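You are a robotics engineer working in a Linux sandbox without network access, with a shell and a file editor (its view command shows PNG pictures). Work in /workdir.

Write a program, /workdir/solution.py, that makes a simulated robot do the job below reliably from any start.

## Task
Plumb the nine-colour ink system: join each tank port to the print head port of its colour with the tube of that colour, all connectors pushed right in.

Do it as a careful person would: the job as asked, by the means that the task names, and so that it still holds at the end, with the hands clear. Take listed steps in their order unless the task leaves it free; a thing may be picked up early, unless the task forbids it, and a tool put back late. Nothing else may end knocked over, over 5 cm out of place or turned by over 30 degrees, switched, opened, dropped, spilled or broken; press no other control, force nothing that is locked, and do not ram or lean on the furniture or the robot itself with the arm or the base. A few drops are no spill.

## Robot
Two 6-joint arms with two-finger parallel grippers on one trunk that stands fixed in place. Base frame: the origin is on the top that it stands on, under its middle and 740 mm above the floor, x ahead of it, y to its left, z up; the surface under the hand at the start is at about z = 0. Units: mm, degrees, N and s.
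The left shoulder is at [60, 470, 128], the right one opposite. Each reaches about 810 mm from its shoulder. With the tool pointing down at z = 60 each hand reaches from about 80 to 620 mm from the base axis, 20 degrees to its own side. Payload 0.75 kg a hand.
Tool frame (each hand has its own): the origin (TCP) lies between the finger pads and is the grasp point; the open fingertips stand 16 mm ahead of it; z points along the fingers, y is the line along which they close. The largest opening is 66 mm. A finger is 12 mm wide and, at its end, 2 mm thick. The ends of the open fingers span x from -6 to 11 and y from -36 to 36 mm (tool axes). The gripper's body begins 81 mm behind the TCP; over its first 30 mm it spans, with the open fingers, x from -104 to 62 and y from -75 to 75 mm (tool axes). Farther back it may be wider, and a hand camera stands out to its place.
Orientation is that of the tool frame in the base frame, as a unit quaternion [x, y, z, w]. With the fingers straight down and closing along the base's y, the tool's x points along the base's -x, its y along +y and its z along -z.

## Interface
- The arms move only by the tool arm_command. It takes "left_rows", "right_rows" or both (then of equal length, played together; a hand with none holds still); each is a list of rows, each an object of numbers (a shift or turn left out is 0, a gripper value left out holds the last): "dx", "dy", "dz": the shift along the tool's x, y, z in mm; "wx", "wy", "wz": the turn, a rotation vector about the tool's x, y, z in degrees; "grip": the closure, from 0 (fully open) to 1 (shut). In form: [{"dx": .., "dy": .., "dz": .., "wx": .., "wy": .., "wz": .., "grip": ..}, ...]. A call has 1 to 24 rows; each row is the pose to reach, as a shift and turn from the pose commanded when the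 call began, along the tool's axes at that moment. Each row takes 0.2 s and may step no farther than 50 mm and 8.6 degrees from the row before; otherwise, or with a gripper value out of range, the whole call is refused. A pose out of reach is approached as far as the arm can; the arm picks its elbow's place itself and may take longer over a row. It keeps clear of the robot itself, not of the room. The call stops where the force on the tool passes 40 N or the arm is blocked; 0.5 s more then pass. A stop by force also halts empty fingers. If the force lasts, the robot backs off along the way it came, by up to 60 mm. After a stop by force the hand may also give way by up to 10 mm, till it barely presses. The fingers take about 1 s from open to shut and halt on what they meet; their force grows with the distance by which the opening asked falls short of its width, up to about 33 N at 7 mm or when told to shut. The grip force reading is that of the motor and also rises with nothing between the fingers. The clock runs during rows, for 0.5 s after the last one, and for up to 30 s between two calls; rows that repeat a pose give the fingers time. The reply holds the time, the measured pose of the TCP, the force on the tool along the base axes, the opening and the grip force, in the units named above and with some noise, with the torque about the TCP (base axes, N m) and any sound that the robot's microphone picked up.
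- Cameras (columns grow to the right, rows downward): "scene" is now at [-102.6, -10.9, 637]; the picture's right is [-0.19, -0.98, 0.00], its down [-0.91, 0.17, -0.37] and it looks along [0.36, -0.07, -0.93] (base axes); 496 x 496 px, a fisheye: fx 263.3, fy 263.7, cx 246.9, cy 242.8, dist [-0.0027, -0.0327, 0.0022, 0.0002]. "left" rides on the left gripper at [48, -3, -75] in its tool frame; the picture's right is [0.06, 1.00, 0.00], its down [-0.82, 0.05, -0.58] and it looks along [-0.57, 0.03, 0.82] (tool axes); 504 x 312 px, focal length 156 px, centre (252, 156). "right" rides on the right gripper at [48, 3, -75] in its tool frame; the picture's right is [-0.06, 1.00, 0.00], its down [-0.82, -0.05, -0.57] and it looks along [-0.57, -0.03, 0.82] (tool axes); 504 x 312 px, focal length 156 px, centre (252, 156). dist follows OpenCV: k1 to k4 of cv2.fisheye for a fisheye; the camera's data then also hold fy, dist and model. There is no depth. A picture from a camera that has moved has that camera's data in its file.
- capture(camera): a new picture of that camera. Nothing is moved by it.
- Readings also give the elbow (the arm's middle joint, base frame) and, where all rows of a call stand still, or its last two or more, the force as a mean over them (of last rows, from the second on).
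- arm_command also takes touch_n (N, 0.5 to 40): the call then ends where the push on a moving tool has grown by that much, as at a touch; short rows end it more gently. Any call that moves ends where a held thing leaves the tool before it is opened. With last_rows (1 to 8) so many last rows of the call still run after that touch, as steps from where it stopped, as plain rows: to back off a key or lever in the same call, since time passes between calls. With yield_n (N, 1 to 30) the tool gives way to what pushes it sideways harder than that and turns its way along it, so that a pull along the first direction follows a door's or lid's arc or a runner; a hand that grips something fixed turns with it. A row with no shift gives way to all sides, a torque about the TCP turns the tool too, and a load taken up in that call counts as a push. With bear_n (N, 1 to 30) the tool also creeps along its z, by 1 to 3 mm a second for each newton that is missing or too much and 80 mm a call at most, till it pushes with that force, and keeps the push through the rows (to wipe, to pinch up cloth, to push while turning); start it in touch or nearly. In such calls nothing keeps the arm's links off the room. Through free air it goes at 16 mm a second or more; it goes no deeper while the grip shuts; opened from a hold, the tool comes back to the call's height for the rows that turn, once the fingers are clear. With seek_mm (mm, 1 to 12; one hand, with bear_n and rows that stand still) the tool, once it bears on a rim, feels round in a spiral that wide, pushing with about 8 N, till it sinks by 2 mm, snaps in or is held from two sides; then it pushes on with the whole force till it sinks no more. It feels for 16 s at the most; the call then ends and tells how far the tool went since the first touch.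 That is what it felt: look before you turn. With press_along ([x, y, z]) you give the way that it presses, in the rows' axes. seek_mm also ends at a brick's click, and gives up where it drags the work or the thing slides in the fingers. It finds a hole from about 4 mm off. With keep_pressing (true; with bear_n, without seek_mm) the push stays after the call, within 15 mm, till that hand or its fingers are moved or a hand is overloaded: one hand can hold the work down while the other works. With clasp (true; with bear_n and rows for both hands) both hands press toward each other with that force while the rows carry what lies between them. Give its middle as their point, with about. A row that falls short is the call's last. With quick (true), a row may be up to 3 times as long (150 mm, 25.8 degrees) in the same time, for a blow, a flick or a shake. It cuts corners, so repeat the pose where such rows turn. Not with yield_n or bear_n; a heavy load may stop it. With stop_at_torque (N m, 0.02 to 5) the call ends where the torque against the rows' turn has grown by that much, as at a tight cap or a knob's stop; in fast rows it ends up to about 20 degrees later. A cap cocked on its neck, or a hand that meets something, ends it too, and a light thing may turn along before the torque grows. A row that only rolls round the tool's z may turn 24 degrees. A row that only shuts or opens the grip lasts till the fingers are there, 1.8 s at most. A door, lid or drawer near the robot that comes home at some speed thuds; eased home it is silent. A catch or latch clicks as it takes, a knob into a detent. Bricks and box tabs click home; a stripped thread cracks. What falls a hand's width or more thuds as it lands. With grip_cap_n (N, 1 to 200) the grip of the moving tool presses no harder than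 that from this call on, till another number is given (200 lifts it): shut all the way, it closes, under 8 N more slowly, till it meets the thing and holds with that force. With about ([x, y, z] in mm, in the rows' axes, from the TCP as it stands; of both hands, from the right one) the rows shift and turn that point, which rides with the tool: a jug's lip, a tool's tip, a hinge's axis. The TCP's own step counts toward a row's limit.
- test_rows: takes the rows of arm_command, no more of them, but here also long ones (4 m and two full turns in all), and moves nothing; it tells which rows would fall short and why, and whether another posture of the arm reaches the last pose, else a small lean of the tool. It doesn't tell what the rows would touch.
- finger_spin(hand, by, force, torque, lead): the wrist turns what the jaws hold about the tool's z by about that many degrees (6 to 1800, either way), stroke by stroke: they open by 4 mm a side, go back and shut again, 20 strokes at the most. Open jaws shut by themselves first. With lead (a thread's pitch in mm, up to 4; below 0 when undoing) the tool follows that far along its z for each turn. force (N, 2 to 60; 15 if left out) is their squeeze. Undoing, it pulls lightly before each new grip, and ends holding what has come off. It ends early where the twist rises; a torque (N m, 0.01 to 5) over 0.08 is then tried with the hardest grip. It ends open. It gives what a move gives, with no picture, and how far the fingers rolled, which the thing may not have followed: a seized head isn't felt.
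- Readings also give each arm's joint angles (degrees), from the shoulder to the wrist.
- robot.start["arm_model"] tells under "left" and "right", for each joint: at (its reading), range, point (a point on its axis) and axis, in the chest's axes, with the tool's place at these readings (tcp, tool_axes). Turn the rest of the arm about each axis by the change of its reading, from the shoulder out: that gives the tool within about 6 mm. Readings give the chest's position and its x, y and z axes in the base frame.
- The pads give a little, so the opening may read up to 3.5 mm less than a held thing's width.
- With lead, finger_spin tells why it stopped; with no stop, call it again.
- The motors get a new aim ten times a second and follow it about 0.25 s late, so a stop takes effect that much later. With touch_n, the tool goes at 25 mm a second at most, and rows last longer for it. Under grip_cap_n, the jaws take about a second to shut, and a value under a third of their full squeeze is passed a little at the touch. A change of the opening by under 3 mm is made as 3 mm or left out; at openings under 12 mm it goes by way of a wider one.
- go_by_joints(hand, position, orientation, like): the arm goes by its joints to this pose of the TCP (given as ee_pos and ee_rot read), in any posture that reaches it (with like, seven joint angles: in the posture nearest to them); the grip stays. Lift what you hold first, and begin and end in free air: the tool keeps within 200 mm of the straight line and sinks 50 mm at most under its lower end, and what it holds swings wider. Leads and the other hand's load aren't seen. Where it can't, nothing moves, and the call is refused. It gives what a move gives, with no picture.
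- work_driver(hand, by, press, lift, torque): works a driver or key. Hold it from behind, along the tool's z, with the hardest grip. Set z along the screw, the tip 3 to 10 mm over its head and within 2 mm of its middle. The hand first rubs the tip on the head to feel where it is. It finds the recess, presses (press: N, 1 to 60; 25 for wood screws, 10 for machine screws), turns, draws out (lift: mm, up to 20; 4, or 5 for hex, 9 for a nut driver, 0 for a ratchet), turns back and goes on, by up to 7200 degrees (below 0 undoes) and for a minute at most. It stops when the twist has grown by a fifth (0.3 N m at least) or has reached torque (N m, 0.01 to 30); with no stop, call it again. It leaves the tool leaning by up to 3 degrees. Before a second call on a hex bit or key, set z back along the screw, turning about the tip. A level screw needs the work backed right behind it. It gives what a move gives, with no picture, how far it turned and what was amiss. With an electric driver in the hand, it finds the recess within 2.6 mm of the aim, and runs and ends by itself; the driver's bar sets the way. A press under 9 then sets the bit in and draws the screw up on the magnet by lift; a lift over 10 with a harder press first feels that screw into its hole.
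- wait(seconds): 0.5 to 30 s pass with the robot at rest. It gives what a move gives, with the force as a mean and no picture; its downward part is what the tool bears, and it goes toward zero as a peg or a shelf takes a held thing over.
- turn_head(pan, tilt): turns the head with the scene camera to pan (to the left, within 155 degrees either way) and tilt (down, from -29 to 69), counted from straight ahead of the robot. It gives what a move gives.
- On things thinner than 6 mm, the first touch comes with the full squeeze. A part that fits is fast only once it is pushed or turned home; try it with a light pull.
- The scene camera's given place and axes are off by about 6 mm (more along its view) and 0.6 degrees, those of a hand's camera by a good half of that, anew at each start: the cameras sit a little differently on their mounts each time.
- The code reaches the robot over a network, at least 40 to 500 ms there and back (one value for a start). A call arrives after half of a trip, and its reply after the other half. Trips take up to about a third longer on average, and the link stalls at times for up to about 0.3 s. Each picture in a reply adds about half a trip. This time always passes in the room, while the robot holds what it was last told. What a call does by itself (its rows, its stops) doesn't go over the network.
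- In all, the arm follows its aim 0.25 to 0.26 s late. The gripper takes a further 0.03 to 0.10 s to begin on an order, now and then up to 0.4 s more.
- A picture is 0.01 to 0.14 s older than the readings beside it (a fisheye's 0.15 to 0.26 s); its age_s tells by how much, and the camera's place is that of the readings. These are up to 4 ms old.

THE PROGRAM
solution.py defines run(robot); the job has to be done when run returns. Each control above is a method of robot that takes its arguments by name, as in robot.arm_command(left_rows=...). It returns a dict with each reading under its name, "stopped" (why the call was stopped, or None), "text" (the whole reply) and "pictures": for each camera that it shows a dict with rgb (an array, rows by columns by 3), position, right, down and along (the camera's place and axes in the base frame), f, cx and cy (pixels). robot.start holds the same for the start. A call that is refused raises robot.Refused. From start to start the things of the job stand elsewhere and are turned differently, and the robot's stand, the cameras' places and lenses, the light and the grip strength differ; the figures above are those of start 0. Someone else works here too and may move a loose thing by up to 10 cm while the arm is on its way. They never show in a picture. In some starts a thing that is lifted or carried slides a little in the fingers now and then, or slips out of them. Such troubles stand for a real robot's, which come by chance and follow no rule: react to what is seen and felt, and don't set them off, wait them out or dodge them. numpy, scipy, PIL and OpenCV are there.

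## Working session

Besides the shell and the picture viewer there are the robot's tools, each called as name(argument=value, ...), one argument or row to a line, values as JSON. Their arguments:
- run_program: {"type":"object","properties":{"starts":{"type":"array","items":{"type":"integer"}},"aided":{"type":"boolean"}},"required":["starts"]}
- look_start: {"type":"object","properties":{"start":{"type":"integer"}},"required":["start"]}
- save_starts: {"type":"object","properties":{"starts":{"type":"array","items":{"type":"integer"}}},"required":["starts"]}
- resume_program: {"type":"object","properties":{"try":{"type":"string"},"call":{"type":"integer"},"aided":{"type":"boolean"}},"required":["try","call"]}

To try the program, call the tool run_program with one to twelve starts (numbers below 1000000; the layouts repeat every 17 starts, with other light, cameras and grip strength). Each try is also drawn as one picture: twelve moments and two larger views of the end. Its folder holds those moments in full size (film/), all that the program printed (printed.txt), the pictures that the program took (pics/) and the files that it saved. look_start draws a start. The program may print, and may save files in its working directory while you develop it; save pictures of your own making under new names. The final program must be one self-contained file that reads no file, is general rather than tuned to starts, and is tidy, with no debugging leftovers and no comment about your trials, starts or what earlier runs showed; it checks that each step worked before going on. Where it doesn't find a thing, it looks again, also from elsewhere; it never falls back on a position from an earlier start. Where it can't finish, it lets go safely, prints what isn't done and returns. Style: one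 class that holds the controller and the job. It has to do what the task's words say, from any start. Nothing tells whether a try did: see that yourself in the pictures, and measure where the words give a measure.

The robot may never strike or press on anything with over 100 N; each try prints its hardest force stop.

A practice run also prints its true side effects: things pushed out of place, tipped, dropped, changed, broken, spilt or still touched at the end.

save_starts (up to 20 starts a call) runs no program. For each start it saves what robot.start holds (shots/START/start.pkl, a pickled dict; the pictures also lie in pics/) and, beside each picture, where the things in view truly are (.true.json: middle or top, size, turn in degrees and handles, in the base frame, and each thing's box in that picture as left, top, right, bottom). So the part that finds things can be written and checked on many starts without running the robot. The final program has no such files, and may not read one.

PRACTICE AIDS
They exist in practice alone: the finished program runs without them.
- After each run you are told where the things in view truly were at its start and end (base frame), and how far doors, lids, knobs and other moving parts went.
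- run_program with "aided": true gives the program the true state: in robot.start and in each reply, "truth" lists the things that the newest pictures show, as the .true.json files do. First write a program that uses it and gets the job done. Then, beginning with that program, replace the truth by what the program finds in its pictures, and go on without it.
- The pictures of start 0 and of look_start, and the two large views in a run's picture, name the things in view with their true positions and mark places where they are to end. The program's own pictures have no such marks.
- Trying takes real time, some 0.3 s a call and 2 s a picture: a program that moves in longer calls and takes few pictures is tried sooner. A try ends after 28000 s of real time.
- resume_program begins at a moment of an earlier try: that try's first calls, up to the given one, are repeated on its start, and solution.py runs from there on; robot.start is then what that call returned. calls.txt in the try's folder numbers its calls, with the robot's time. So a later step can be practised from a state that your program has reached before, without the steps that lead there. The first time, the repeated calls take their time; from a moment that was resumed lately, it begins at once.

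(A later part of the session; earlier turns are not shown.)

```bash
cd /workdir; cat solution.py | sed -n 520,1010p
```

```text
            gap = gaps(change)
            slopes = np.array([gaps(change + nudge) - gap for nudge in .01 * np.eye(6)]) / .01
            weighted = slopes / (1 + (gap / .5) ** 2) / .4 ** 2
            information = weighted @ slopes.T
            change = change - np.linalg.solve(information + np.diag(spread ** -2),
                                              weighted @ gap + change / spread ** 2)
        doubt = np.linalg.inv(information + 1e-4 * np.eye(6)) + np.diag([.3] * 3 + [.1] * 3) ** 2
        return SimpleNamespace(q=view.q, pose=shifted(change), pivot=pivot + change[:3], change=change,
                               weight=np.linalg.cholesky(np.linalg.inv(doubt)).T, support=good.sum())

    def sight_panel(self, view, label, spread, tries=1):
        """Adds a view of the panel to the arm's calibration, in place of one of the same label."""
        arm = view.arm
        fits = [self.fit_panel(view, np.repeat(spread, 3).astype(float)) for _ in range(tries)]
        fit = max(filter(None, fits), key=lambda fit: fit.support, default=None)
        if fit is None or fit.support < 25:
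            return False
        arm.sightings[label] = fit

        def misfit(errors):
            terms = [errors / ARM_SPREAD]
            for seen in arm.sightings.values():
                place, axes = self.camera_at_panel(arm, seen.q, errors)
                spin = axes @ seen.pose[1].T
                shift = place + spin @ (seen.pivot - seen.pose[0]) - seen.pivot
                term = seen.weight @ np.r_[shift, np.degrees(turn_of(spin))]
                terms.append(term / (1 + term @ term / 100) ** .25)
            return np.concatenate(terms)

        arm.errors = least_squares(misfit, arm.errors, x_scale=ARM_SPREAD, method='lm', max_nfev=90).x
        view.pose = self.camera(arm, view.q)
        return True

    def fit_fingertips(self, arm, views):
        """Corrects the camera's place on the hand by the outline of the open fingertips."""
        bright = np.sort([view.image.mean(-1) for view in views], 0)[-2]
        bright = np.log(cv2.GaussianBlur(bright, (0, 0), .8) + 10)
        points, normals = [], []
        for start, end in zip(FINGERTIP, FINGERTIP[1:]):
            normal = (end - start)[::-1] * [1, -1] / np.linalg.norm(end - start)
            for side in (-1, 1):
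                points += [[*((start + (end - start) * t) * [1, side]), 16] for t in np.linspace(.1, .9, 8)]
                normals += [[*(normal * [1, side]), 0]] * 8
        place, axes = arm.mount
        for span in (9, 4, 1.5, .6):
            steps = np.linspace(-span, span, 15)
            places = place + np.stack(np.meshgrid(steps, steps, steps), -1).reshape(-1, 1, 3)
            depth = max(.7, span / 4) * np.array(normals)
            outer, inner = (sample(bright, project(views[0], points + side * depth, (places, axes)))
                            for side in (1, -1))
            place = places[(outer - inner).sum((1, 2)).argmax(), 0]
        arm.mount = place, axes

    def confirm_row(self, arm, views):
        """Reads the ports' colours afresh from close by, also for a row that lies one port farther
        to either side. Takes the best reading, and tells whether it is the one that was assumed."""
        panel, fits, weights = arm.panel, 0, 1
        points, normals = self.patch_edges(panel, np.arange(-1, 10))
        for view in views:
            pose = self.camera_at_panel(arm, view.q)
            logs = np.log(cv2.GaussianBlur(view.image, (0, 0), .7) + 6)
            outer, inner = (project(view, points + offset * normals, pose) for offset in (2, -2.5))
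            weight = self.in_picture(view, points, pose, -4) * ((outer - inner) ** 2).sum(-1)
            step = sample(logs, outer) - sample(logs, inner)
            fits += (np.exp(-mismatch(step[:, :, None], CONTRAST) / 2) * weight[..., None]).sum(1)
            weights += weight.sum(1, keepdims=True)
        readings = []
        for shift in (-1, 0, 1):
            row = (fits / weights)[1 - shift:10 - shift]
            slots, inks = linear_sum_assignment(-row)
            readings.append((row[slots, inks].sum(), shift, inks.tolist()))
        _, shift, order = max(readings)
        confirmed, panel.order = shift == 0 and order == panel.order, order
        panel.guess[:2] += shift * panel.pitch * self.panel_pose(arm)[1][:2, 1]
        return confirmed

    def calibrate(self, arm):
        """Learns the arm's errors from views of its panel in different postures."""
        side, end = arm.side, 4 * arm.panel.pitch
        self.anchor(arm, self.solve(arm, (self.tool(arm)[0], posture(0, 0)), arm.q)[0])
        arm.neutral = arm.q
        for _ in range(3):
            views, arm.errors, arm.sightings = [], np.zeros(len(ARM_SPREAD)), {}
            arm.mount = arm.given_mount
            for back, across, height, yaw, tilt, lean in (
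                    (170, -40, 130, 0, 22, 0), (110, -70, 90, 0, 20, 0), (90, 0, 80, 0, 20, 20),
                    (100, -20, 80, -35, 20, 10), (90, -30, 80, 40, 20, 0), (110, -50, 75, 80, 20, 10),
                    (65, -end, 65, 0, 22, 0), (65, end, 65, 0, 22, 20), (130, 40, 110, 0, 5, 10)):
                origin, frame = self.panel_pose(arm)
                self.move(arm, (origin + frame @ [-back, -side * across, height],
                                frame @ posture(side * yaw, tilt, -side * lean)), grip=66)
                views.append(self.look(arm))
                spread, tries = ((3, 1.5), 1) if arm.sightings else ((10, 3.5), 4)
                self.sight_panel(views[-1], len(views), spread, tries)
                if len(views) == 6 and len(arm.sightings) < 4:
                    raise Setback('the panel is not where it seemed')
            if self.confirm_row(arm, views):
                self.fit_fingertips(arm, views)
                self.sight_panel(views[-1], len(views), (3, 1.5))
                return
        raise Setback('the colours of the ports cannot be read')

    # ---------------------------------------------------------------- finding connectors

    def search(self, score, spread, rounds=7):
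        """The change near zero that scores best, found by ever narrower random trials."""
        change, scatter = np.zeros(len(spread)), np.diag(np.square(spread))
        for _ in range(rounds):
            trials = self.random.multivariate_normal(change, scatter, 500)
            best = trials[np.argsort(-score(trials))[:30]]
            change, scatter = best.mean(0), np.cov(best.T) * 1.5 + 1e-4 * np.diag(np.square(spread))
        return change

    @staticmethod
    def clear_of_fingers(view):
        """Mask of the pixels of a hand's picture that look past its fingers."""
        rows, columns = np.indices(view.image.shape[:2])
        place, axes = view.arm.mount
        rays = np.dstack([(np.dstack([columns, rows]) - view.centre) / view.focus, rows * 0 + 1]) @ axes.T
        x, y, _ = np.moveaxis(place + rays * (16 - place[2]) / np.maximum(rays[..., 2:], .01), 2, 0)
        beside = np.abs(y) - view.width / 2
        clear = (x > 11.5 - .32 * beside) | (beside < -1.5)
        clear[[0, -1]] = clear[:, [0, -1]] = False
        return clear

    def classify(self, view):
        """Adds to a view how much each pixel looks like each ink, like a white pin, and like
        anything but bare table."""
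        clear = self.clear_of_fingers(view)
        table = grid(np.arange(100, 460, 4.), np.arange(-280, 520, 4.), [0]).reshape(90, -1, 3)
        pixels = project(view, table)
        seen = sample(view.image, pixels)[sample(clear.astype(np.float32), pixels)[..., 0] > .9]
        if len(seen) < 100:
            seen = view.image[clear]
        image = view.image / (np.median(seen[seen.mean(1) >= .5 * np.percentile(seen.mean(1), 80)], 0) + 1e-3)
        tint = chroma(image + .03)
        u, v = tint[..., 0] - tint[..., 2], (tint[..., 1] - 1 / 3) * 1.55
        hue, strength = np.degrees(np.arctan2(v, u)), np.hypot(u, v)
        near = lambda centre, spread: np.exp(-(wrapped(hue - centre) / spread) ** 2)
        window = lambda size: int(size * view.focus[0] / view.pose[0][2]) | 1
        light = image.mean(-1)
        levels = np.clip(light * 120, 1, 255).astype(np.uint8)
        tone, gleam = (light / (cv2.medianBlur(levels, size) / 120) for size in (41, window(20)))
        levels = np.clip(u * clear * 1000 + 70.5, 0, 200).astype(np.uint8)
        warmth = u - (cv2.medianBlur(levels, window(55)) / 1000 - .07)
        warm = ramp(warmth, .02, .05) * ramp(strength, .16, .11) * ramp(np.abs(v), .05, .025)
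        view.inks = (clear[..., None] * np.dstack([
            np.maximum(ramp(tone, .55, .4) * ramp(strength, .2, .14), warm * ramp(tone, 1.05, .8)),
            warm * ramp(tone, .2, .4),
            near(186, 22) * ramp(strength, .05, .15), near(143, 22) * ramp(strength, .05, .14),
            near(-29, 12) * ramp(strength, .18, .3),
            near(-36, 16) * ramp(strength, .05, .11) * ramp(strength, .36, .28),
            near(13, 13) * ramp(strength, .1, .2), near(-9, 11) * ramp(strength, .12, .22),
            near(84, 30) * ramp(strength, .05, .13),
            warm * ramp(np.maximum(tone, gleam), 1.05, 1.3)])).astype(np.float32)
        tinted = cv2.GaussianBlur(np.dstack([u, v]), (0, 0), .8)
        tinted = np.maximum(ramp(np.linalg.norm(tinted, axis=-1), .07, .13), ramp(tinted[..., 0], .035, .06))
        view.light = light
        view.taken = np.where(clear, np.maximum(tinted, ramp(tone, .35, .25)), .1).astype(np.float32)
        return view

    @staticmethod
    def on_table(view, image, poses, points, height=RADIUS):
        """Values of an image at points (along, across) of things that lie at poses (x, y, yaw)."""
        poses = np.atleast_2d(poses)
        spots = (poses[:, :2] @ [1, 1j])[:, None] + np.exp(1j * np.radians(poses[:, 2:])) * (points @ [1, 1j])
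        return sample(image, project(view, np.dstack([spots.real, spots.imag, height + 0 * spots.real])))

    def may_lie_at(self, view, ink, spots):
        """Whether the loose end that a view's arm has to plug in may lie at spots on the table."""
        arm, x, y = view.arm, spots[..., 0], spots[..., 1]
        other = self.other(arm)
        free = (x > 40) & (x < 560) & (y > -360) & (y < 660)
        free &= (y - 120) * arm.side > (-200 if ink in other.plugged else -20)
        free &= np.hypot(x - arm.points[0][0], y - arm.points[0][1]) > 80
        for server in self.arms:
            origin, frame = self.panel_pose(server)
            local = (spots - origin) @ frame
            free &= (local[..., 0] < -5) | (np.abs(local[..., 1]) > 4.5 * server.panel.pitch + 25)
        if ink in other.plugged:
            place, axes = self.port(other, ink)
            sight = place - 13 * axes[:, 0] - view.pose[0]
            behind = view.pose[0] + sight * (RADIUS - view.pose[0][2]) / sight[2]
            free &= np.linalg.norm(spots - behind, axis=-1) > 32
            free &= np.linalg.norm(spots - place, axis=-1) < TUBE + 30
        return free

    def doubt(self, view, ink, pose, shade_known):
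        """What speaks against a connector of an ink at a pose: another colour or shade, too thin or
        too wide a body, no white pin, no tube behind it, or a place where it cannot be."""
        at = lambda image, points, height=RADIUS: self.on_table(view, image, pose, points, height)[0]
        body = grid(np.linspace(-15, 4, 8), np.linspace(-4.5, 4.5, 7))
        inks = at(view.inks, body)
        share, foreign = inks[:, ink].mean(), inks[:, 2:9].max(1)
        fan = np.outer(np.exp(1j * np.radians(np.arange(-40, 41, 5))), np.arange(10, 47, 6)).ravel() * -1 - 18
        tube = at(view.inks[..., ink], np.c_[fan.real, fan.imag], 4).reshape(-1, 7).mean(1).max()
        pinless = ramp(at(view.inks[..., -1], grid([10.5, 13.5, 16.5], [0]), 9).mean(), .25, .05)
        doubt = (2 * max(0, inks[:, 2:9].mean(0).max() - share) + .2 * pinless
                 + (not self.may_lie_at(view, ink, lying(*pose).place)))
        if ink not in SHADES:
            return doubt + .4 * ramp(tube, .25, .05)
        flanks = grid([-12, 12], np.linspace(-16, 4, 6))[:, ::-1]
        wide = at(view.inks[..., ink], flanks).reshape(2, -1).mean(1).max()
        facets = at(view.light, body)[foreign <= max(.3, np.median(foreign))]
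        shade = np.percentile(facets, 25) / np.median(at(view.light, flanks))
        return (doubt + (not shade_known) * ramp(shade, *SHADES[ink]) + .1 * pinless
                + .3 * ramp(tube, .25, .05) + .4 * ramp(share + foreign.mean(), .7, .4)
                + .4 * ramp(wide, .3, .8))

    def find_connector(self, view, ink, around, radius, seen=None):
        """The likeliest loose connector of an ink within radius of a spot, with a score that is
        about 1.4 where its body, pin and tube all show. It is expected to lie as seen before, if it was."""
        lengthwise, pin = np.linspace(-16, 5, 6), grid([10.5, 13.5, 16.5], [0])
        body, tube = grid(lengthwise, [-4.5, 0, 4.5]), grid([-23, -28, -34, -40], [0])
        # Each part has its points, a weight, a layer (the ink's colour or the pin's white) and a height.
        parts = ((body, 1, 0, RADIUS), (tube, .3, 0, RADIUS), (pin, .3, 1, 9),
                 (grid(lengthwise, [-9.5, 9.5]), -.6, 0, RADIUS),
                 (grid([12, 15], [-5.5, 5.5]), -.3, 0, RADIUS),
                 (grid([-23, -26], [-5.5, 5.5]), -.3, 0, RADIUS),
                 (grid([24, 29, 34], [0]), -.3, 0, RADIUS))
        points = np.concatenate([part[0] for part in parts])
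        heights = np.concatenate([np.full(len(part[0]), part[3]) for part in parts])
        weights = np.concatenate([np.tile(np.eye(2)[layer] * weight / len(spots), (len(spots), 1))
                                  for spots, weight, layer, _ in parts])
        maps = cv2.GaussianBlur(view.inks[..., [ink, -1]], (0, 0), .6)
        score = lambda poses: (self.on_table(view, maps, poses, points, heights) * weights).sum((1, 2))
        astray = lambda poses: 0 if seen is None else (
            .45 * (np.abs(wrapped(poses[..., 2] - seen.yaw)) > 40)
            + .4 * ramp(np.abs((poses[..., :2] - seen.place[:2]) @ seen.aside[:2]), 7, 16))
        steps = np.arange(-radius, radius + 1, 2.)
        spots = (grid(steps, steps, [0]) + [*around[:2], RADIUS]).reshape(len(steps), -1, 3)
        plan = sample(maps, project(view, spots))[..., 0]
        blobs = cv2.GaussianBlur(plan, (0, 0), 2.2) - .7 * cv2.GaussianBlur(plan, (0, 0), 6)
        blobs *= self.may_lie_at(view, ink, spots) & (blobs == cv2.dilate(blobs, np.ones((9, 9))))
        poses = []
        for peak in np.argsort(-blobs, None)[:25]:
            if blobs.flat[peak] > .05:
                trials = grid([-4, 0, 4], [-4, 0, 4], np.arange(-180., 180, 8))
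                ahead = np.exp(1j * np.radians(trials[:, 2])) * 5.5
                trials[:, :2] += spots.reshape(-1, 3)[peak, :2] + np.c_[ahead.real, ahead.imag]
                poses.append(trials[(score(trials) - astray(trials)).argmax()])
        found = []
        for pose in sorted(poses, key=lambda pose: -score(pose)[0])[:5]:
            pose = pose + self.search(lambda trials: score(pose + trials), [2, 2, 6], 4)
            doubt = self.doubt(view, ink, pose, seen and seen.score > CLEAR)
            found.append(lying(*pose))
            found[-1].score = score(pose)[0] - astray(pose) - doubt
        return max(found, key=lambda connector: connector.score, default=None)

    def fit_outline(self, view, ink, connector):
        """A connector as its outline shows it from close by. A kink in its tube may hold it aslant."""
        corner = np.int32(project(view, connector.place)) - 45
        cut = lambda image: cv2.getRectSubPix(image.astype(np.float32), (91, 91), (corner + 45.).tolist())
        foreign = view.inks[..., [other for other in range(2, 9) if other != ink]].max(-1)
        shown = cut(np.minimum(1 - foreign, self.clear_of_fingers(view)))
        pale, body = (cut(view.inks[..., layers].max(-1)) - .45 * shown for layers in ([GREY, -1], [ink]))
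        gains = 2 * pale, body, body  # of the pixels that the pin, the side and the rear face cover
        if ink == GREY:  # nearly as pale as its pin, and its rear face takes on the table's tint
            gains = pale + cut(view.inks[..., -1]) - .3 * shown, body, np.maximum(body, -.2)
        angles = (np.arange(8) + .5) * np.pi / 4
        rims = np.array([[along, radius * np.cos(angle), radius * np.sin(angle)] for along, radius
                         in ((17.5, 2.1), (6.5, 2.1), (6.5, 6.1), (-17, 6.1)) for angle in angles])
        placed = lambda changes: changes[..., :2] @ [connector.ahead, connector.aside] + connector.place

        def score(changes):
            turns = Rotation.from_euler('ZY', changes[:, 2:] * [1, -1] + [connector.yaw, 0], degrees=True)
            points = rims @ turns.as_matrix().transpose(0, 2, 1) + placed(changes)[:, None]
            points[..., 2] += .8 - points[..., 2].min(1, keepdims=True)
            merit = -.6 * np.abs(changes[:, 3])
            for i, pixels in enumerate(np.int32(16 * (project(view, points) - corner))):
                parts = np.zeros(shown.shape, np.uint8)
                for label, part in enumerate((pixels[:16], pixels[16:], pixels[24:]), 1):
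                    cv2.fillConvexPoly(parts, cv2.convexHull(part), label, shift=4)
                merit[i] += sum(gain[parts == label].sum() for label, gain in enumerate(gains, 1))
            return merit

        change = self.search(score, [5, 1.5, 4, 15], 6)
        return lying(*placed(change)[:2], connector.yaw + change[2], change[3] * (abs(change[3]) > 7))

    def trace_tube(self, view, ink, connector):
        """Poses (x, y, yaw) every 8 mm back along a connector's tube, and how well it shows at each."""
        shows = lambda poses: self.on_table(view, colour, poses, grid([0, 4], [0]), 4).mean((1, 2))
        colour = cv2.GaussianBlur(view.inks[..., ink], (0, 0), .8)
        start = connector.place - 18 * connector.ahead
        paths, merit, bends = np.array([[[*start[:2], connector.yaw]]]), np.zeros(1), np.arange(-18, 19, 4.5)
        for _ in range(25):
            bend = np.tile(bends, len(paths))
            paths, merit = np.repeat(paths, len(bends), 0), np.repeat(merit, len(bends))
            yaw = np.radians(paths[:, -1, 2] + bend)
            ends = paths[:, -1] + np.c_[-8 * np.cos(yaw), -8 * np.sin(yaw), bend]
            merit = merit + shows(ends) - (bend / 28) ** 2
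            best = np.argsort(-merit)[:400]
            paths, merit = np.concatenate([paths, ends[:, None]], 1)[best], merit[best]
        return paths[0, 1:], shows(paths[0, 1:])

    def look_down(self, arm, spot, height=200, tilt=0):
        """Takes a picture from above a spot, or as near to it as the arm gets."""
        home = np.array([280, 100 + 300 * arm.side, height])
        for share in np.linspace(0, 1, 11):
            pose = (1 - share) * np.r_[spot[:2], height] + share * home, posture(0, tilt)
            if self.reaches(arm, pose):
                break
        self.travel(arm, pose, grip=OPENING)
        return self.classify(self.look(arm))

    def survey(self, arm):
        """Notes where the connectors on the arm's side lie, or are most likely to."""
        arm.known = {ink: lying(300, 100 + 290 * arm.side, 90 * arm.side) for ink in range(9)}
        for x in (400, 270, 140):
            spot = np.array([x, 100 + 290 * arm.side])
            view = self.look_down(arm, spot)
            for ink in range(9):
                seen = self.find_connector(view, ink, spot, 220)
                if seen and seen.score > max(FAINT, arm.known[ink].score):
                    arm.known[ink] = seen
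        for ink in range(9):
            if arm.known[ink].score < CLEAR:
                with suppress(Setback):
                    self.locate(arm, ink)

    def crossing(self, view, connector):
        """How clearly something shows on both sides of a connector, as a tube across it does."""
        things = np.maximum(view.taken, view.inks[..., :2].max(-1))
        flanks = grid(np.arange(-36, 23, 2), [-17, -15, -13, -11, 11, 13, 15, 17])
        seen = self.on_table(view, things, [*connector.place[:2], connector.yaw], flanks)
        return seen.reshape(-1, 2, 4).max(0).mean(1).min()

    def locate(self, arm, ink):
        """Looks for a connector where it was seen last, and then all over the arm's side."""
        spots = [(x, 100 + across * arm.side) for across in (320, 170, 450, 40) for x in (430, 300, 170)]
        last, best = arm.known[ink].place, None
        for spot in [last] + spots:
            view = self.look_down(arm, spot)
            seen = self.find_connector(view, ink, spot, 200)
            if seen and seen.score < CLEAR:
                seen.score -= .15 * ramp(np.linalg.norm(seen.place - last), 60, 250)
            if seen and seen.score > (best.score if best else FAINT):
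                best = seen
                best.covered = self.crossing(view, best) + self.overhead(ink, best) / 2 > .6
            if best and best.score > CLEAR:
                break
        if best is None:
            raise Setback('its connector is not to be seen')
        if best.score > arm.known[ink].score or best.score > CLEAR:
            arm.known[ink] = best
        return best

    # ---------------------------------------------------------------- grasping

    def hits_panel(self, pose):
        """Whether the hand would touch a panel, what stands behind it or what is plugged into it."""
        corners = np.r_[grid([-104, -20, 62], [-75, 0, 75], [-81, -111]), grid([-12, 12], [-38, 38], [-45]),
                        grid([-12, 18], [-22, 22], [-20]), grid([-1, 10], [-13, 13], [16])]
        for server, height in zip(self.arms, (135, 85)):
            origin, frame = self.panel_pose(server)
            x, y, z = ((corners @ pose[1].T + pose[0] - origin) @ frame).T
            abreast = np.abs(y) < 4.5 * server.panel.pitch + 25
            hits = abreast & ((x > -3) & (z < 72) | (x > 8) & (z < height + 6))
            for ink in server.plugged:
                across = (self.port(server, ink)[0] - origin) @ frame[:, 1]
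                hits |= (np.abs(y - across) < 28) & (x > -42) & (z < 58)
            if hits.any():
                return True
        return False

    @staticmethod
    def seat(lean=0):
        """The pose in the tool's frame of a connector that is taken with a fingertip on the table."""
        lie, lean = posture(0, TILT).T, np.radians(abs(lean))
        depth = (RADIUS - 8 * np.sin(lean)) / np.cos(lean)
        return [9.2, 0, 16] + lie @ [9.5, 0, depth], lie

    def grasp_at(self, thing, swing, lean, pitch=0):
        """The tool's pose around a thing on the table. The swing is by how far it faces another way."""
        axes = posture(thing.yaw + swing, TILT + pitch, lean)
        middle, lie = self.seat(lean)
        return thing.place - 5 * thing.ahead - axes @ (middle - 5 * lie[:, 0]), axes

    def can_grasp(self, arm, thing, grasp):
        """Whether a grasp is within reach and keeps the hand off the table, the panels and the robot."""
        pose = self.grasp_at(thing, *grasp)
        clearance = (grid([-104, 62], [-75, 75], [-81]) @ pose[1][2]).min() + pose[0][2]
        return (clearance > 18 and not self.hits_panel(pose) and self.reaches(arm, pose)
                and self.reaches(arm, raised(pose, 40)) and self.clears_robot(arm, pose))

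    def plan_grasp(self, arm, connector):
        """The straightest swing, lean and pitch with which a connector can be taken from behind, if any."""
        pitch = np.clip(connector.pitch * 1.1, -34, 20)
        grasps = grid([0, -8, 8, -16, 16, -24, 24], np.arange(-24, 25, 6), np.unique([0, pitch / 2, pitch]))
        grasps = grasps[(np.abs(grasps - [0, 0, pitch]) @ [1, 1, 3]).argsort(kind='stable')].tolist()
        return next((grasp for grasp in grasps if self.can_grasp(arm, connector, grasp)), None)

    def sidesteps(self, view, connector, lean):
        """Pairs of how much lies under the fingers and how far a connector is pushed aside, best first."""
        across = np.arange(-30, 31.)
        taken = self.on_table(view, view.taken, [*connector.place[:2], connector.yaw],
                              grid(np.arange(-12, 5, 2), across), 3).reshape(-1, len(across)).mean(0)
        taken[(np.abs(across) < 9) | (across * lean > 0) & (abs(lean) > 10)] = 0
        return sorted((taken[np.abs(across - step) < 14].sum() + abs(step) / 8, step)
                      for step in (0, -8, 8, -14, 14))

    def close_on(self, arm, thing, grasp, steps=(0,)):
        """Goes down around a thing, if flat till a finger is on the table, and closes on it. It is first
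        pushed aside by one of the steps, and by the next if a finger comes down on something."""
        place, axes = self.grasp_at(thing, *grasp)
        slant = posture(thing.yaw + grasp[0], 0, grasp[1])[:, 2]
        table = np.median(arm.table[-3:] or [1.5])
        opening = SNUG + abs((grasp[0] + 90) % 180 - 90) / 4
        stand = (opening - 12) / 2 * abs(np.sin(np.radians(grasp[1])))  # a leaning hand sinks as it closes
        above = lambda height, step=0: (
            place + UP * table + slant / slant[2] * (height + stand) + step * thing.aside, axes)
        self.glide(arm, above(32), above(22), gain=1, grip=opening)
        self.glide(arm, above(9))
        before = 0
        for step in steps:
            if step != before:
                self.move(arm, above(7.5, before), above(7.5, step))
            before = step
            for below in (0,) if thing.pitch else (2.5, 5, 7.5):
                self.move(arm, above(-below, step))
                excess = self.tool(arm)[0][2] - place[2] - table - stand
                if excess > 1.3 - below:
                    break
            if excess < 2.8:
                break
        touched = excess < 2.8 and not thing.pitch
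        if touched:
            arm.table.append(table + excess)
        if grasp[1]:
            self.push(arm, self.tool(arm), -4 * UP)
        else:
            self.relax(arm)
        self.set_grip(arm, 0)
        arm.held = SimpleNamespace(ink=None, sure=touched and excess > -2.8, lifted=above(32, step))

    def hold(self, arm, ink, lean=0):
        """Starts a record of how a connector sits in the fingers. The heights at which they have
        met the table tell how much farther from the camera they are than they seem."""
        middle, lie = self.seat(lean)
        arm.held.ink, arm.held.change = ink, np.zeros(5)
        arm.held.seat = middle - lie[:, 2] * np.median(arm.table[:3] or [1.5]), lie

    @staticmethod
    def check_hold(arm):
        if not (10 < arm.width < 14.5 and arm.squeeze > 12):
            raise Setback('its connector is not in the fingers')

    def hover(self, arm, ink, connector):
        """Takes a close look from the pose above a connector. Returns the view, and the connector
        if it shows well enough."""
        for _ in range(2):
            grasp = self.plan_grasp(arm, connector)
            if grasp is None:
                break
            self.travel(arm, raised(self.grasp_at(connector, *grasp), 40), grip=OPENING)
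            view, before = self.classify(self.look(arm)), connector
            connector = self.find_connector(view, ink, before.place, 30, before)
            if connector is None or connector.score < (FAINT if before.score > CLEAR else CLEAR):
                break
            if abs(wrapped(connector.yaw - before.yaw)) < 40:
                return view, self.fit_outline(view, ink, connector)
        return None, None

    def take_connector(self, arm, ink, connector, fussy):
        """Takes up a connector, or returns False if it is out of reach or, when fussy, hemmed in."""
        if fussy and connector.covered:
            return False
        view, connector = self.hover(arm, ink, connector)
        grasp = connector and self.plan_grasp(arm, connector)
        if grasp is None:
            return False
        place, axes = self.grasp_at(connector, *grasp)
        steps = [(crowd, step) for crowd, step in self.sidesteps(view, connector, grasp[1])
                 if not self.hits_panel((place + step * connector.aside, axes))]
        if fussy and (steps[0][0] > 3 or np.abs(grasp[:2]).sum() >= 40):
            return False
        self.close_on(arm, connector, grasp, [step for _, step in steps[:2]])
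        self.check_hold(arm)
        self.hold(arm, ink, grasp[1])
        self.move(arm, arm.held.lifted, raised(arm.held.lifted, 45))
        self.check_hold(arm)
        return True

    def slack(self, arm, ink, thing):
        """How much of a tube is to spare between a thing and the tube's other end, if that is fixed."""
        other = self.other(arm)
        return TUBE - np.linalg.norm(thing.place - self.port(other, ink)[0]) * (ink in other.plugged)

    def free_spots(self, arm, ink):
        """Places at which a connector can be laid down and taken straight, bare and near ones first."""
        view = arm.overview
```

```bash
cd /workdir; cat solution.py | sed -n 1010,1492p
```

```text
        view = arm.overview
        poses = grid(np.arange(240., 401, 20), 100 + arm.side * np.arange(80, 361, 20), [70 * arm.side])
        room = grid(np.arange(-40, 25, 4), np.arange(-28, 29, 4))
        spots = [lying(*pose) for pose in poses]
        cost = (15 * self.on_table(view, view.taken, poses, room, 3).mean((1, 2))
                + [self.overhead(ink, spot) for spot in spots] + (poses[:, 0] < 270) / 2
                + np.linalg.norm(poses[:, :2] - arm.known[ink].place[:2], axis=1) / 150)
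        return (spots[i] for i in cost.argsort()
                if self.slack(arm, ink, spots[i]) > 50 and self.can_grasp(arm, spots[i], [0, 0]))

    def plan_shift(self, arm, ink, connector):
        """Where and how to take a connector's tube, and where to lay that piece and the connector."""
        spots = list(islice(self.free_spots(arm, ink), 20))
        view = self.look_down(arm, connector.place - 50 * connector.ahead)
        path, shows = self.trace_tube(view, ink, connector)
        lengths = 26 + 8 * np.arange(len(path))
        flanks = grid(np.arange(-14, 5, 3), [-12, -9, -6, 6, 9, 12])
        cost = lengths / 100 + 8 * self.on_table(view, view.taken, path, flanks, 3).mean((1, 2)) - shows
        sure = (lengths > 40) & (shows > .35) & (shows.cumsum() > (lengths - 70) / 20)
        for i in cost.argsort():
            piece = lying(*path[i])
            for grasp in ([0, 0], [180, 0], [0, -15 * arm.side]):
                if not (sure[i] and self.can_grasp(arm, piece, grasp)):
                    continue
                roll = lambda thing: self.solve(arm, self.grasp_at(thing, *grasp), arm.neutral)[0][5]
                for spot in spots:
                    goal = lying(*(spot.place - lengths[i] * spot.ahead)[:2], spot.yaw)
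                    if (self.slack(arm, ink, goal) > lengths[i] + 45 and abs(roll(goal) - roll(piece)) < 2.6
                            and self.can_grasp(arm, goal, grasp)):
                        return piece, grasp, goal, spot
        return None

    def lay_down(self, arm, goal, grasp):
        """Lowers what the hand holds backwards onto the table, so that it comes to lie straight."""
        place, axes = raised(self.grasp_at(goal, *grasp), np.median(arm.table[-3:] or [1.5]))
        self.travel(arm, (place + 40 * goal.ahead + 60 * UP, axes), (place + 3 * UP, axes))

    def shift_by_tube(self, arm, ink, connector):
        """Carries a connector by its tube to a bare spot where the hand can get at it."""
        plan = self.plan_shift(arm, ink, connector)
        if plan is None:
            return
        piece, grasp, goal, spot = plan
        self.travel(arm, raised(self.grasp_at(piece, *grasp), 40), grip=OPENING)
        view = self.classify(self.look(arm))
        colour = cv2.GaussianBlur(view.inks[..., ink], (0, 0), 2)
        poses = grid(np.arange(-14, 14.1, .5), np.arange(-15, 16, 3))
        poses = np.c_[piece.place[:2] + np.outer(poses[:, 0], piece.aside[:2]), piece.yaw + poses[:, 1]]
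        shows = self.on_table(view, colour, poses, grid(np.arange(-20, 12, 3), [0]), 3).mean((1, 2))
        if shows.max() < .3:
            raise Setback('its tube is not where it was')
        self.close_on(arm, lying(*poses[shows.argmax()]), grasp)
        if not 1.5 < arm.width < 7:
            raise Setback('the fingers missed its tube')
        self.lay_down(arm, goal, grasp)
        arm.known[ink] = spot
        self.let_go(arm)

    def fetch(self, arm, ink):
        """Takes up the arm's end of a tube, after laying it better if need be."""
        passed_over, fussy = None, True
        for _ in range(7):
            connector = self.locate(arm, ink)
            if passed_over and np.linalg.norm(connector.place - passed_over.place) < 15:
                self.shift_by_tube(arm, ink, connector)
                passed_over, fussy = None, False
            elif self.take_connector(arm, ink, connector, fussy):
                return
            else:
                passed_over = connector
        raise Setback('the hand cannot get at its connector')

    def let_go(self, arm):
        """Lays a connector that the hand carries on a bare spot, opens, and lifts the empty hand."""
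        held, arm.held = arm.held, None
        if held and held.ink is not None and arm.width > 1.5 and arm.squeeze > 3:
            with suppress(Setback):
                spot = next(self.free_spots(arm, held.ink), arm.known[held.ink])
                self.lay_down(arm, spot, self.plan_grasp(arm, spot) or [0, 0])
                arm.known[held.ink] = spot
        with suppress(Setback):
            self.set_grip(arm, SNUG + 1)
            pose = self.tool(arm)
            self.move(arm, raised(pose, max(0, 95 - pose[0][2])))
    # ---------------------------------------------------------------- plugging in

    @staticmethod
    def held_points(held, points, change=None):
        """Points of the held connector in the tool's frame. A change is its shift along,
        across and up, and the degrees by which its pin points up and to the left."""
        change = (held.change if change is None else change)[..., None, :]
        along, across, up = np.moveaxis(np.asarray(points, float) + [4.5, 0, 0], -1, 0)
        pitch, yaw = np.radians(change[..., 3]), np.radians(change[..., 4])
        local = np.stack([along * np.cos(pitch) - up * np.sin(pitch) - 4.5, across + along * yaw,
                          along * np.sin(pitch) + up * np.cos(pitch)], -1) + change[..., :3]
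        return held.seat[0] + local @ held.seat[1].T

    def measure_held(self, view):
        """Finds how the connector sits in the fingers from its pin and the outline of its rear."""
        arm, held = view.arm, view.arm.held
        tool = self.true_chain(arm, view.q)
        camera = tool[1].T @ (view.pose[0] - tool[0]), tool[1].T @ view.pose[1]
        logs = np.log(cv2.GaussianBlur(view.image, (0, 0), .6) + 6)
        lacking = np.log(1.1 / RGB[held.ink])
        white = logs @ (lacking / lacking.sum()).astype(np.float32)
        pin = np.r_[grid([0], [-1.2, 0, 1.2], [0]), grid([0], [-1.2, 1.2], [-2.6, 2.6]),
                    grid([0], [-3.8, 3.8], [0])] + [12.3, 0, 4.3]
        angles = np.radians(np.r_[np.linspace(-60, -10, 5), np.linspace(190, 240, 5)])
        rim = np.c_[0 * angles, np.cos(angles), np.sin(angles)]
        at = lambda image, points, changes: sample(
            image, project(view, self.held_points(held, points, changes), camera))

        def evidence(changes):
            levels = at(white, pin, changes)[..., 0]
            inner, outer = (at(logs, rim * radius - [14.3, 0, 0], changes) for radius in (5.2, 7.3))
            edge = np.linalg.norm(outer - inner, axis=-1)
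            return levels[:, :3].mean(1) - levels[:, 3:].mean(1), np.sqrt(edge).mean(1)

        spread = np.array([2.5, .5, .5, 1.5, 1.5])

        def score(changes):
            blob, edge = evidence(changes)
            unlikely = np.log1p((changes / spread) ** 2 / 3).sum(1)
            return 30 * np.log(np.maximum(blob, 0) + .1) + 30 * np.log(edge) - 2 * unlikely

        held.change = self.search(score, spread * [1, 1.5, 2, 2, 1], 9)
        held.pin_shows = evidence(held.change[None])[0][0] > .5

    def measure_port(self, view, ink):
        """The true middle of a port, where the picture shows its dark hole in a light ring."""
        place, axes = self.port(view.arm, ink)
        angles = np.linspace(0, 2 * np.pi, 20, endpoint=False)
        circle = np.c_[0 * angles, np.cos(angles), np.sin(angles)]
        logs = np.log(cv2.GaussianBlur(view.image.mean(-1), (0, 0), .6) + 10)

        def score(shifts):
            middles = np.c_[0 * shifts[:, 0], shifts][:, None]
            ring, hole = (sample(logs, project(view, place + (middles + circle * radius) @ axes.T))[..., 0]
                          for radius in (3.5, 2.1))
            return np.tanh(ring - hole).mean(1)

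        shifts = grid(*[np.arange(-4, 4.1, .4)] * 2)
        shift = shifts[score(shifts).argmax()]
        shift = shift + self.search(lambda trials: score(shift + trials), [.3, .3], 3)
        believed = score(shift[None])[0] > .25 and np.abs(shift).max() < 2.5
        return place + axes @ [0, *shift] if believed else place

    def tip_at(self, arm, port):
        """Where the held pin's tip is in a port's frame."""
        place, axes = self.tool(arm)
        return (place + axes @ self.held_points(arm.held, [[TIP, 0, 0]])[0] - port.place) @ port.axes

    def facing(self, arm, port, depth, side=0, up=0):
        """The tool's pose that puts the pin's tip at a place in a port's frame."""
        axes = port.axes @ posture(0, np.clip(TILT - arm.held.change[3], 15, 38), port.lean)
        tip = self.held_points(arm.held, [[TIP, 0, 0]])[0]
        return port.place + port.axes @ [depth, side, up] - axes @ tip, axes

    def take_aim(self, arm, port):
        """Looks at the pin and the port from close by."""
        self.glide(arm, self.facing(arm, port, -14))
        self.check_hold(arm)
        view = self.look(arm)
        self.sight_panel(view, NAMES[arm.held.ink], (1.5, .7))
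        self.measure_held(view)
        port.place = self.measure_port(view, arm.held.ink)

    def feel_depth(self, arm, port):
        """Touches the panel above the port with the pin. That tells how far the pin is from the
        camera, which no picture can."""
        self.glide(arm, self.facing(arm, port, -12, up=11))
        for depth in np.arange(-9, 10, 1.5):
            self.move(arm, self.facing(arm, port, depth, up=11))
            reached = self.tip_at(arm, port)[0]
            if depth - reached > 1.8:
                break
        self.move(arm, self.facing(arm, port, reached - 23, up=5))
        if abs(reached) > 5.5:
            raise Setback('its connector sits badly in the fingers')
        middle, lie = arm.held.seat
        ray = self.held_points(arm.held, [[TIP, 0, 0]])[0] - arm.mount[0]
        arm.held.seat, arm.held.sure = (middle - ray / (ray @ lie[:, 0]) * (reached - .3), lie), True
        self.move(arm, self.facing(arm, port, -21))

    def press(self, arm, port, most, entering=True):
        """Pushes along the port with up to most newtons till the connector snaps in. Gives up if an
        entering pin does not sink, or if the hand veers off because the connector turns in the fingers."""
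        tips = [self.tip_at(arm, port)]
        for force in (6, *range(11, most + 1, 4)):
            pose = self.facing(arm, port, *(tips[-1] + [1, 0, 0]))
            stopped = self.push(arm, pose, force * port.axes[:, 0])['stopped']
            tips.append(self.tip_at(arm, port))
            stuck = entering and force == 11 and tips[2][0] < min(tips[1][0] + .9, tips[0][0] + 2.5)
            veered = np.linalg.norm((tips[-1] - tips[0])[1:]) > 2.3 or tips[-1][0] > 15
            if arm.snapped or stopped or stuck or veered or np.linalg.norm(arm.force) > STRAIN:
                break
        self.relax(arm)

    def insert(self, arm, port, most):
        """Lines the pin up with the hole, sets it in and pushes."""
        self.glide(arm, self.facing(arm, port, -7.5))
        for depth in (-4, -2.5):
            miss = self.glide(arm, self.facing(arm, port, depth)) @ port.axes
            if np.linalg.norm(miss[1:]) < .6 or miss[0] > 1.6:
                break
        if np.linalg.norm(miss[1:]) < 2:
            self.move(arm, self.facing(arm, port, 2))
            self.press(arm, port, most)

    def approach(self, arm, ink):
        """A port, with the least lean of the hand at which the arm can push into it."""
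        place, axes = self.port(arm, ink)
        port = SimpleNamespace(place=place, axes=axes, lean=0)
        while abs(port.lean) < 45 and not self.reaches(arm, self.facing(arm, port, 22, up=5)):
            port.lean -= 5 * arm.side
        port.slant = axes @ posture(0, 0, port.lean)[:, 2]
        return port

    def leave(self, arm, port):
        """Opens just enough to clear the connector and its neighbours, and lifts the hand away."""
        arm.held = None
        self.set_grip(arm, SNUG + 1)
        place, axes = self.tool(arm)
        self.move(arm, *((place - rise * port.slant - back * port.axes[:, 0], axes)
                         for rise, back in ((25, 4), (65, 20))), hold=0)

    def sits_well(self, held, fussy):
        """Whether a connector is held so that a push will not turn it in the fingers."""
        slid = held.change[0] + (held.seat[0] - self.seat()[0]) @ held.seat[1][:, 0]
        if fussy:
            return slid > -6 and held.pin_shows and (np.abs(held.change) < [7, 2, 2, 5, 5]).all()
        return slid > -6 and (np.abs(held.change) < [9, 4, 3, 10, 9]).all()

    def plug(self, arm, ink, fussy):
        """Carries the held connector to its port, pushes it home and lets go of it."""
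        port = self.approach(arm, ink)
        self.travel(arm, self.facing(arm, port, -32, up=25), self.facing(arm, port, -32))
        self.glide(arm, self.facing(arm, port, -23), gain=1)
        arm.snapped = False
        for most in (23, 31):
            trim = arm.trim
            self.take_aim(arm, port)
            if not arm.held.sure or (np.abs(arm.held.change) > [5, 2, 2, 4, 4]).any():
                self.feel_depth(arm, port)
                self.take_aim(arm, port)
            if not self.sits_well(arm.held, fussy):
                raise Setback('its connector sits badly in the fingers')
            self.insert(arm, port, most)
            if arm.snapped:
                arm.plugged.add(ink)
                self.leave(arm, port)
                return
            arm.trim, arm.held.sure = trim, False
            self.move(arm, self.facing(arm, port, -23))
            if not arm.anchored:
                break
        raise Setback('its pin does not go into the port')

    def reseat(self, arm, ink):
        """Takes hold of whatever is in a port and pushes it home. Tells whether anything was amiss."""
        arm.held, arm.snapped = SimpleNamespace(), False
        self.hold(arm, ink)
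        port = self.approach(arm, ink)
        pose = self.facing(arm, port, 7)
        over = lambda rise: (pose[0] - rise * port.slant, pose[1])
        try:
            self.travel(arm, over(60), grip=SNUG + 1)
            self.glide(arm, over(35), over(22), gain=1)
            if np.linalg.norm(self.glide(arm, pose)) > 9:
                raise Setback('the fingers cannot get down to its port')
            self.set_grip(arm, 0)
            if arm.width > 9:
                self.press(arm, port, 23, entering=False)
                arm.plugged.add(ink)
                return arm.snapped
            if ink in arm.plugged:
                arm.plugged.remove(ink)
                arm.known[ink] = lying(*(port.place - 60 * port.axes[:, 0])[:2], arm.panel.guess[2])
            return True
        finally:
            self.leave(arm, port)

    # ---------------------------------------------------------------- the job

    def prepare(self):
        """Finds the panels, calibrates each arm at its own, and notes where the connectors lie."""
        for pan, tilt in ((15, 50), (5, 56), (24, 44)):
            self.robot.turn_head(pan=pan, tilt=tilt)
            self.robot.wait(seconds=.5)
            self.left.panel, self.right.panel = self.find_panels(self.look())
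            with suppress(Setback):
                if min(arm.panel.score for arm in self.arms) > 12:
                    for arm in self.arms:
                        self.calibrate(arm)
                        self.survey(arm)
                    return
            for arm in self.arms:
                self.park(arm)
        raise Setback('the panels are not to be seen')

    def park(self, arm):
        """Takes a hand up and out of the other one's way."""
        pose = np.array([320, 100 + 330 * arm.side, 200]), posture(0, 0)
        try:
            self.travel(arm, pose)
        except Setback:
            self.anchor(arm, self.solve(arm, pose, arm.neutral)[0])

    def dragged(self, arm, ink):
        """Where the other end of a tube is likely to lie once the arm has plugged in its own."""
        far = self.other(arm).known[ink]
        span = np.linalg.norm(self.port(arm, ink)[0] - far.place)
        inward = max(span - 520, 0) + .3 * min(span - 500, 0)
        return lying(far.place[0], far.place[1] + arm.side * inward, far.yaw)

    def foresee(self, ink, done):
        """A tube's two connectors and its rough course, once the ends marked in done are plugged in."""
        ends = []
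        for arm, plugged, opposite in zip(self.arms, done, done[::-1]):
            if plugged:
                place, axes = self.port(arm, ink)
                ends.append(lying(*(place - 13 * axes[:, 0])[:2], arm.panel.guess[2]))
            elif opposite and ink not in self.other(arm).plugged:
                ends.append(self.dragged(self.other(arm), ink))
            else:
                ends.append(arm.known[ink])
        first, last = (end.place for end in ends)
        bow = np.sqrt(max(TUBE ** 2 - (first - last) @ (first - last), 100 ** 2)) / 2
        second, third = (end.place - bow * end.ahead for end in ends)
        t = np.linspace(0, 1, 80)[:, None]
        return ends, (1 - t) ** 3 * first + 3 * t * (1 - t) * ((1 - t) * second + t * third) + t ** 3 * last

    @staticmethod
    def cover(connector, course, done):
        """How much a tube's course is in the way of the fingers at a loose connector, from 0 to 1."""
        gap = np.linalg.norm(course - connector.place + 5 * connector.ahead, axis=1).min()
        return np.exp(-(gap / 35) ** 2) if any(done) else .3 * np.exp(-(gap / 15) ** 2)

    def overhead(self, ink, connector):
        """How much the other tubes that are plugged in are likely to be in the way at a connector."""
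        stages = {tube: [tube in arm.plugged for arm in self.arms] for tube in range(9) if tube != ink}
        return max((self.cover(connector, self.foresee(tube, done)[1], done)
                    for tube, done in stages.items() if any(done)), default=0)

    def choose_end(self, candidates):
        """The end to plug in next, so that in all the tubes come to lie over loose ends the least.
        A table has an axis for each tube, along which none, one, the other or both ends are in."""
        stages = (0, 0), (1, 0), (0, 1), (1, 1)
        now = [(ink in self.left.plugged) + 2 * (ink in self.right.plugged) for ink in range(9)]
        tubes = [[self.foresee(ink, done) for done in stages] for ink in range(9)]
        along = lambda ink, values: np.float32(values).reshape(np.where(np.arange(9) == ink, 4, 1))
        ahead = [np.mean([end.place[0] for end in tube[0][0]]) for tube in tubes]
        moves = {}
        for side, arm in enumerate(self.arms):
            for ink in set(range(9)) - arm.plugged:
                first, second = (tubes[ink][stage][0][side] for stage in (0, 2 - side))
                span = np.linalg.norm(self.port(arm, ink)[0] - tubes[ink][0][0][1 - side].place)
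                alone = along(ink, [1, 0, 0, 0])
                cost = (alone * abs(span - 510) / 600
                        + along(ink, np.arange(4) == now[ink]) * self.awkwardness(arm, ink))
                for tube in set(range(9)) - {ink}:
                    before, after = (along(tube, [self.cover(end, course, done) for (_, course), done
                                                  in zip(tubes[tube], stages)]) for end in (first, second))
                    waiting = along(tube, [1, 0, 0, 0]) * max(0, ahead[tube] - ahead[ink]) / 1000
                    covered = (alone * before + (1 - alone) * after) * (2.5 if ink in SHADES else 1)
                    cost = cost + covered + waiting + along(tube, [0, .02, .02, 0])
                moves[side, ink] = cost.astype(np.float32)
        rest = np.full([4] * 9, np.inf, np.float32)
        rest[(3,) * 9] = 0
        total = lambda side, ink: moves[side, ink] + rest.take(np.arange(4) | 1 << side, ink)
        for _ in moves:
            for move in moves:
                rest = np.minimum(rest, total(*move))
        side, ink = min(candidates, key=lambda move: total(*move)[tuple(now)])
        return side, ink

    def awkwardness(self, arm, ink):
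        """From 0 for a connector that can be taken straight from behind to .6 for one out of reach."""
        connector = arm.known[ink]
        if connector.awkwardness is None:
            grasp = self.plan_grasp(arm, connector)
            connector.awkwardness = .6 if grasp is None else (np.abs(grasp).sum() / 80) ** 2
        return connector.awkwardness

    def connect(self, arm, ink):
        """Plugs in the arm's end of a tube, and takes it up afresh if that goes wrong."""
        other = self.other(arm)
        for fussy in (True, True, False):
            try:
                arm.overview = self.look_down(arm, (320, 100 + 330 * arm.side))
                self.fetch(arm, ink)
                self.plug(arm, ink, fussy)
                other.known[ink] = self.dragged(arm, ink)
                break
            except Setback as setback:
                self.troubles[arm.name, ink] = str(setback)
                self.let_go(arm)
                arm.anchored = False
                if ink in arm.plugged or self.pops:
                    break
        else:
            with suppress(Setback):
                self.reseat(arm, ink)  # it may have stayed in the port when it slipped
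        self.park(arm)

    def looks_empty(self, arm):
        """The inks whose connectors were plugged into an arm's panel, but do not show there from above."""
        origin, frame = self.panel_pose(arm)
        view = self.look_down(arm, origin - 20 * frame[:, 0], 170, 15)
        body = grid([-26, -22, -18, -14], [-3, 0, 3], [3]) @ frame.T
        shows = lambda ink: sample(view.inks[..., ink], project(view, self.port(arm, ink)[0] + body)).mean()
        return {ink for ink in arm.plugged if shows(ink) < .3}

    def mend(self):
        """Tries the ports that look empty. Till it has found as many loose connectors as were heard
        to pop out it also tries the others, starting where the hand was at the time."""
        pops, self.pops, suspects = self.pops, [], []
        for arm in self.arms:
            empty = set()
            with suppress(Setback):
                empty = self.looks_empty(arm)
            self.park(arm)
            for ink in arm.plugged:
                away = np.linalg.norm(self.port(arm, ink)[0] - pops, axis=1).min()
                suspects.append((ink not in empty, away, arm, ink))
        unexplained = len(pops)
        for shown, _, arm, ink in sorted(suspects, key=lambda suspect: suspect[:2]):
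            if unexplained > 0 or not shown:
                with suppress(Setback):
                    unexplained -= self.reseat(arm, ink)
                self.park(arm)

    def press_all(self):
        """Gives each connector a last firm push, as a tug on its tube may have drawn it out a little."""
        for arm in self.arms:
            for ink in sorted(arm.plugged, key=arm.panel.order.index):
                for _ in range(3):
                    with suppress(Setback):
                        self.reseat(arm, ink)
                        break
            self.park(arm)

    def plug_all(self):
        """Works through the ends, till all are in and have stayed in. One that fails waits for the others."""
        turns, pressed = np.zeros((2, 9), int), False
        while self.clock < PATIENCE:
            ends = [(side, ink) for side, arm in enumerate(self.arms) for ink in range(9)
                    if ink not in arm.plugged and turns[side, ink] < TURNS]
            if self.pops:
                self.mend()
            elif ends:
                fewest = min(turns[end] // 2 for end in ends)
                side, ink = self.choose_end([end for end in ends if turns[end] // 2 == fewest])
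                turns[side, ink] += 1
                self.connect(self.arms[side], ink)
                pressed = False
            elif not pressed:
                self.press_all()
                pressed = True
            else:
                return

    def do_job(self):
        """Does the whole job, and prints what is left undone."""
        try:
            self.prepare()
            self.plug_all()
        except Exception as trouble:
            print('Cannot go on:', trouble)
            for arm in self.arms:
                self.let_go(arm)
        missing = [(arm, ink) for arm in self.arms for ink in range(9) if ink not in arm.plugged]
        for arm, ink in missing:
            print(f'Not done: the {NAMES[ink]} tube is not in its {arm.serves} port;',
                  self.troubles.get((arm.name, ink), 'it was not reached'))
        if self.pops:
            print('Not done: a connector was heard to pop out, and has not been put back.')
        elif not missing:
            print('All nine tubes are plugged in at both ends.')


def run(robot):
    InkPlumber(robot).do_job()
```

```bash
cd /workdir/dev; cat rs.py; echo ------; cat rc.py; echo -----; cat build.py; echo ------; cat o72.py; ls /workdir; ls /workdir/tries 2>/dev/null | tail -20
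```

```text
import glob,re,collections
tot=collections.Counter(); ex=[]
for r in sorted(glob.glob('/workdir/runs/029_start*')):
    L=[l.strip()[2:].split(' ',1) for l in open(r+'/notes.txt') if l.startswith('> ')]
    L=[(int(a),b) for a,b in L]
    txt={n:l for n,l in L if l.startswith('TEXT')}
    cnt=0
    for i,(n,l) in enumerate(L):
        if l.startswith('reseat'):
            w=float(l.split()[-1])
            if w<9: tot['empty']+=1; continue
            cnt+=1
            if cnt>40: break
            j=i+1; P=[]
            while j<len(L) and L[j][1].startswith(('push','TEXT')): P.append(L[j]); j+=1
            last=max([p[0] for p in P]+[n])
            bad=[(k,txt[k][:90]) for k in range(n-3,last+1) if k in txt and L[j][0]!=k]
            pu=[p[1] for p in P if p[1].startswith('push')]
            tot['held']+=1; tot['snap']+=pu[-1].endswith('True'); tot['bad']+=bool(bad); tot['n%d'%len(pu)]+=1
            if bad: ex.append((r[-2:],n,l,bad))
print(tot)
for e in ex[:30]: print(e)
------
from vw import *
import sys
for run in rundirs('029_start*')+rundirs('028_start*'):
    f=sorted(glob.glob(run+'/state[0-9]*.pkl'),key=lambda f:int(f.split('state')[-1][:-4]))[0]
    d=InkPlumber.__new__(InkPlumber); vars(d).update(pickle.load(open(f,'rb'))[0])
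    out=[]
    for arm in d.arms:
        o,fr=d.panel_pose(arm)
        out.append(str(o[:2].round())+''.join('%d'%d.reaches(arm,(o+fr@[-b,0,h],fr@posture(0,t))) for b,h,t in ((25,180,0),(15,170,10),(20,170,15),(20,170,22),(30,170,22),(10,170,22))))
    print(run[-7:],*out)
-----
import sys,glob,re
src=''.join(open(f).read() for f in sorted(glob.glob('/workdir/dev/src/*.py')))
open('/workdir/dev/core.py','w').write(src)
def strip(s):
    s=s.replace("    def note(self, *words):\n        pass\n","")
    s=''.join(l for l in s.splitlines(True) if not re.match(r"\s*(self\.note\(|self\.why =|found\[-1\]\.why|self\.hole =|held\.evidence =|.*# dev$)",l))
    return re.sub(r'\n\n\n(    [#d@])',r'\n\n\1',s)
if len(sys.argv)>1:
    if sys.argv[1]=='final': open('/workdir/solution.py','w').write(strip(src))
    else: open('/workdir/solution.py','w').write(src+'\n\n'+open('/workdir/dev/dbg.py').read()+'\n\n'+open(sys.argv[1]).read())
------
from vw import *
import json
d=bare(0); arm=d.left
def view(f,w=24):
    c=json.load(open(f+'.json')); im=cv2.imread(f+'.png')[...,::-1].astype(np.float32)
    return d.classify(SimpleNamespace(image=im,arm=arm,width=w,pose=(np.array(c['position']),np.array([c['right'],c['down'],c['along']]).T),fisheye=None,focus=np.float32([c['f']]*2),centre=np.float32([c['cx'],c['cy']])))
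d.may_lie_at=lambda v,i,s: np.ones(s.shape[:-1],bool)
v=view('/workdir/runs/033_start72/pics/548_left'); ink=NAMES.index('orange')
c=d.find_connector(v,ink,[250,260],150); print(c.place,c.yaw,c.score)
path,shows=d.trace_tube(v,ink,c); fl=grid(np.arange(-14,5,3),[-12,-9,-6,6,9,12])
th=np.maximum(v.taken,v.inks[...,:2].max(-1))
a=8*d.on_table(v,v.taken,path,fl,3).mean((1,2)); b=8*d.on_table(v,th,path,fl,3).mean((1,2))
for i in range(25): print(26+8*i,path[i],'%.2f %.2f %.2f'%(shows[i],a[i],b[i]))
dev
pics
runs
shots
solution.py
start0
```

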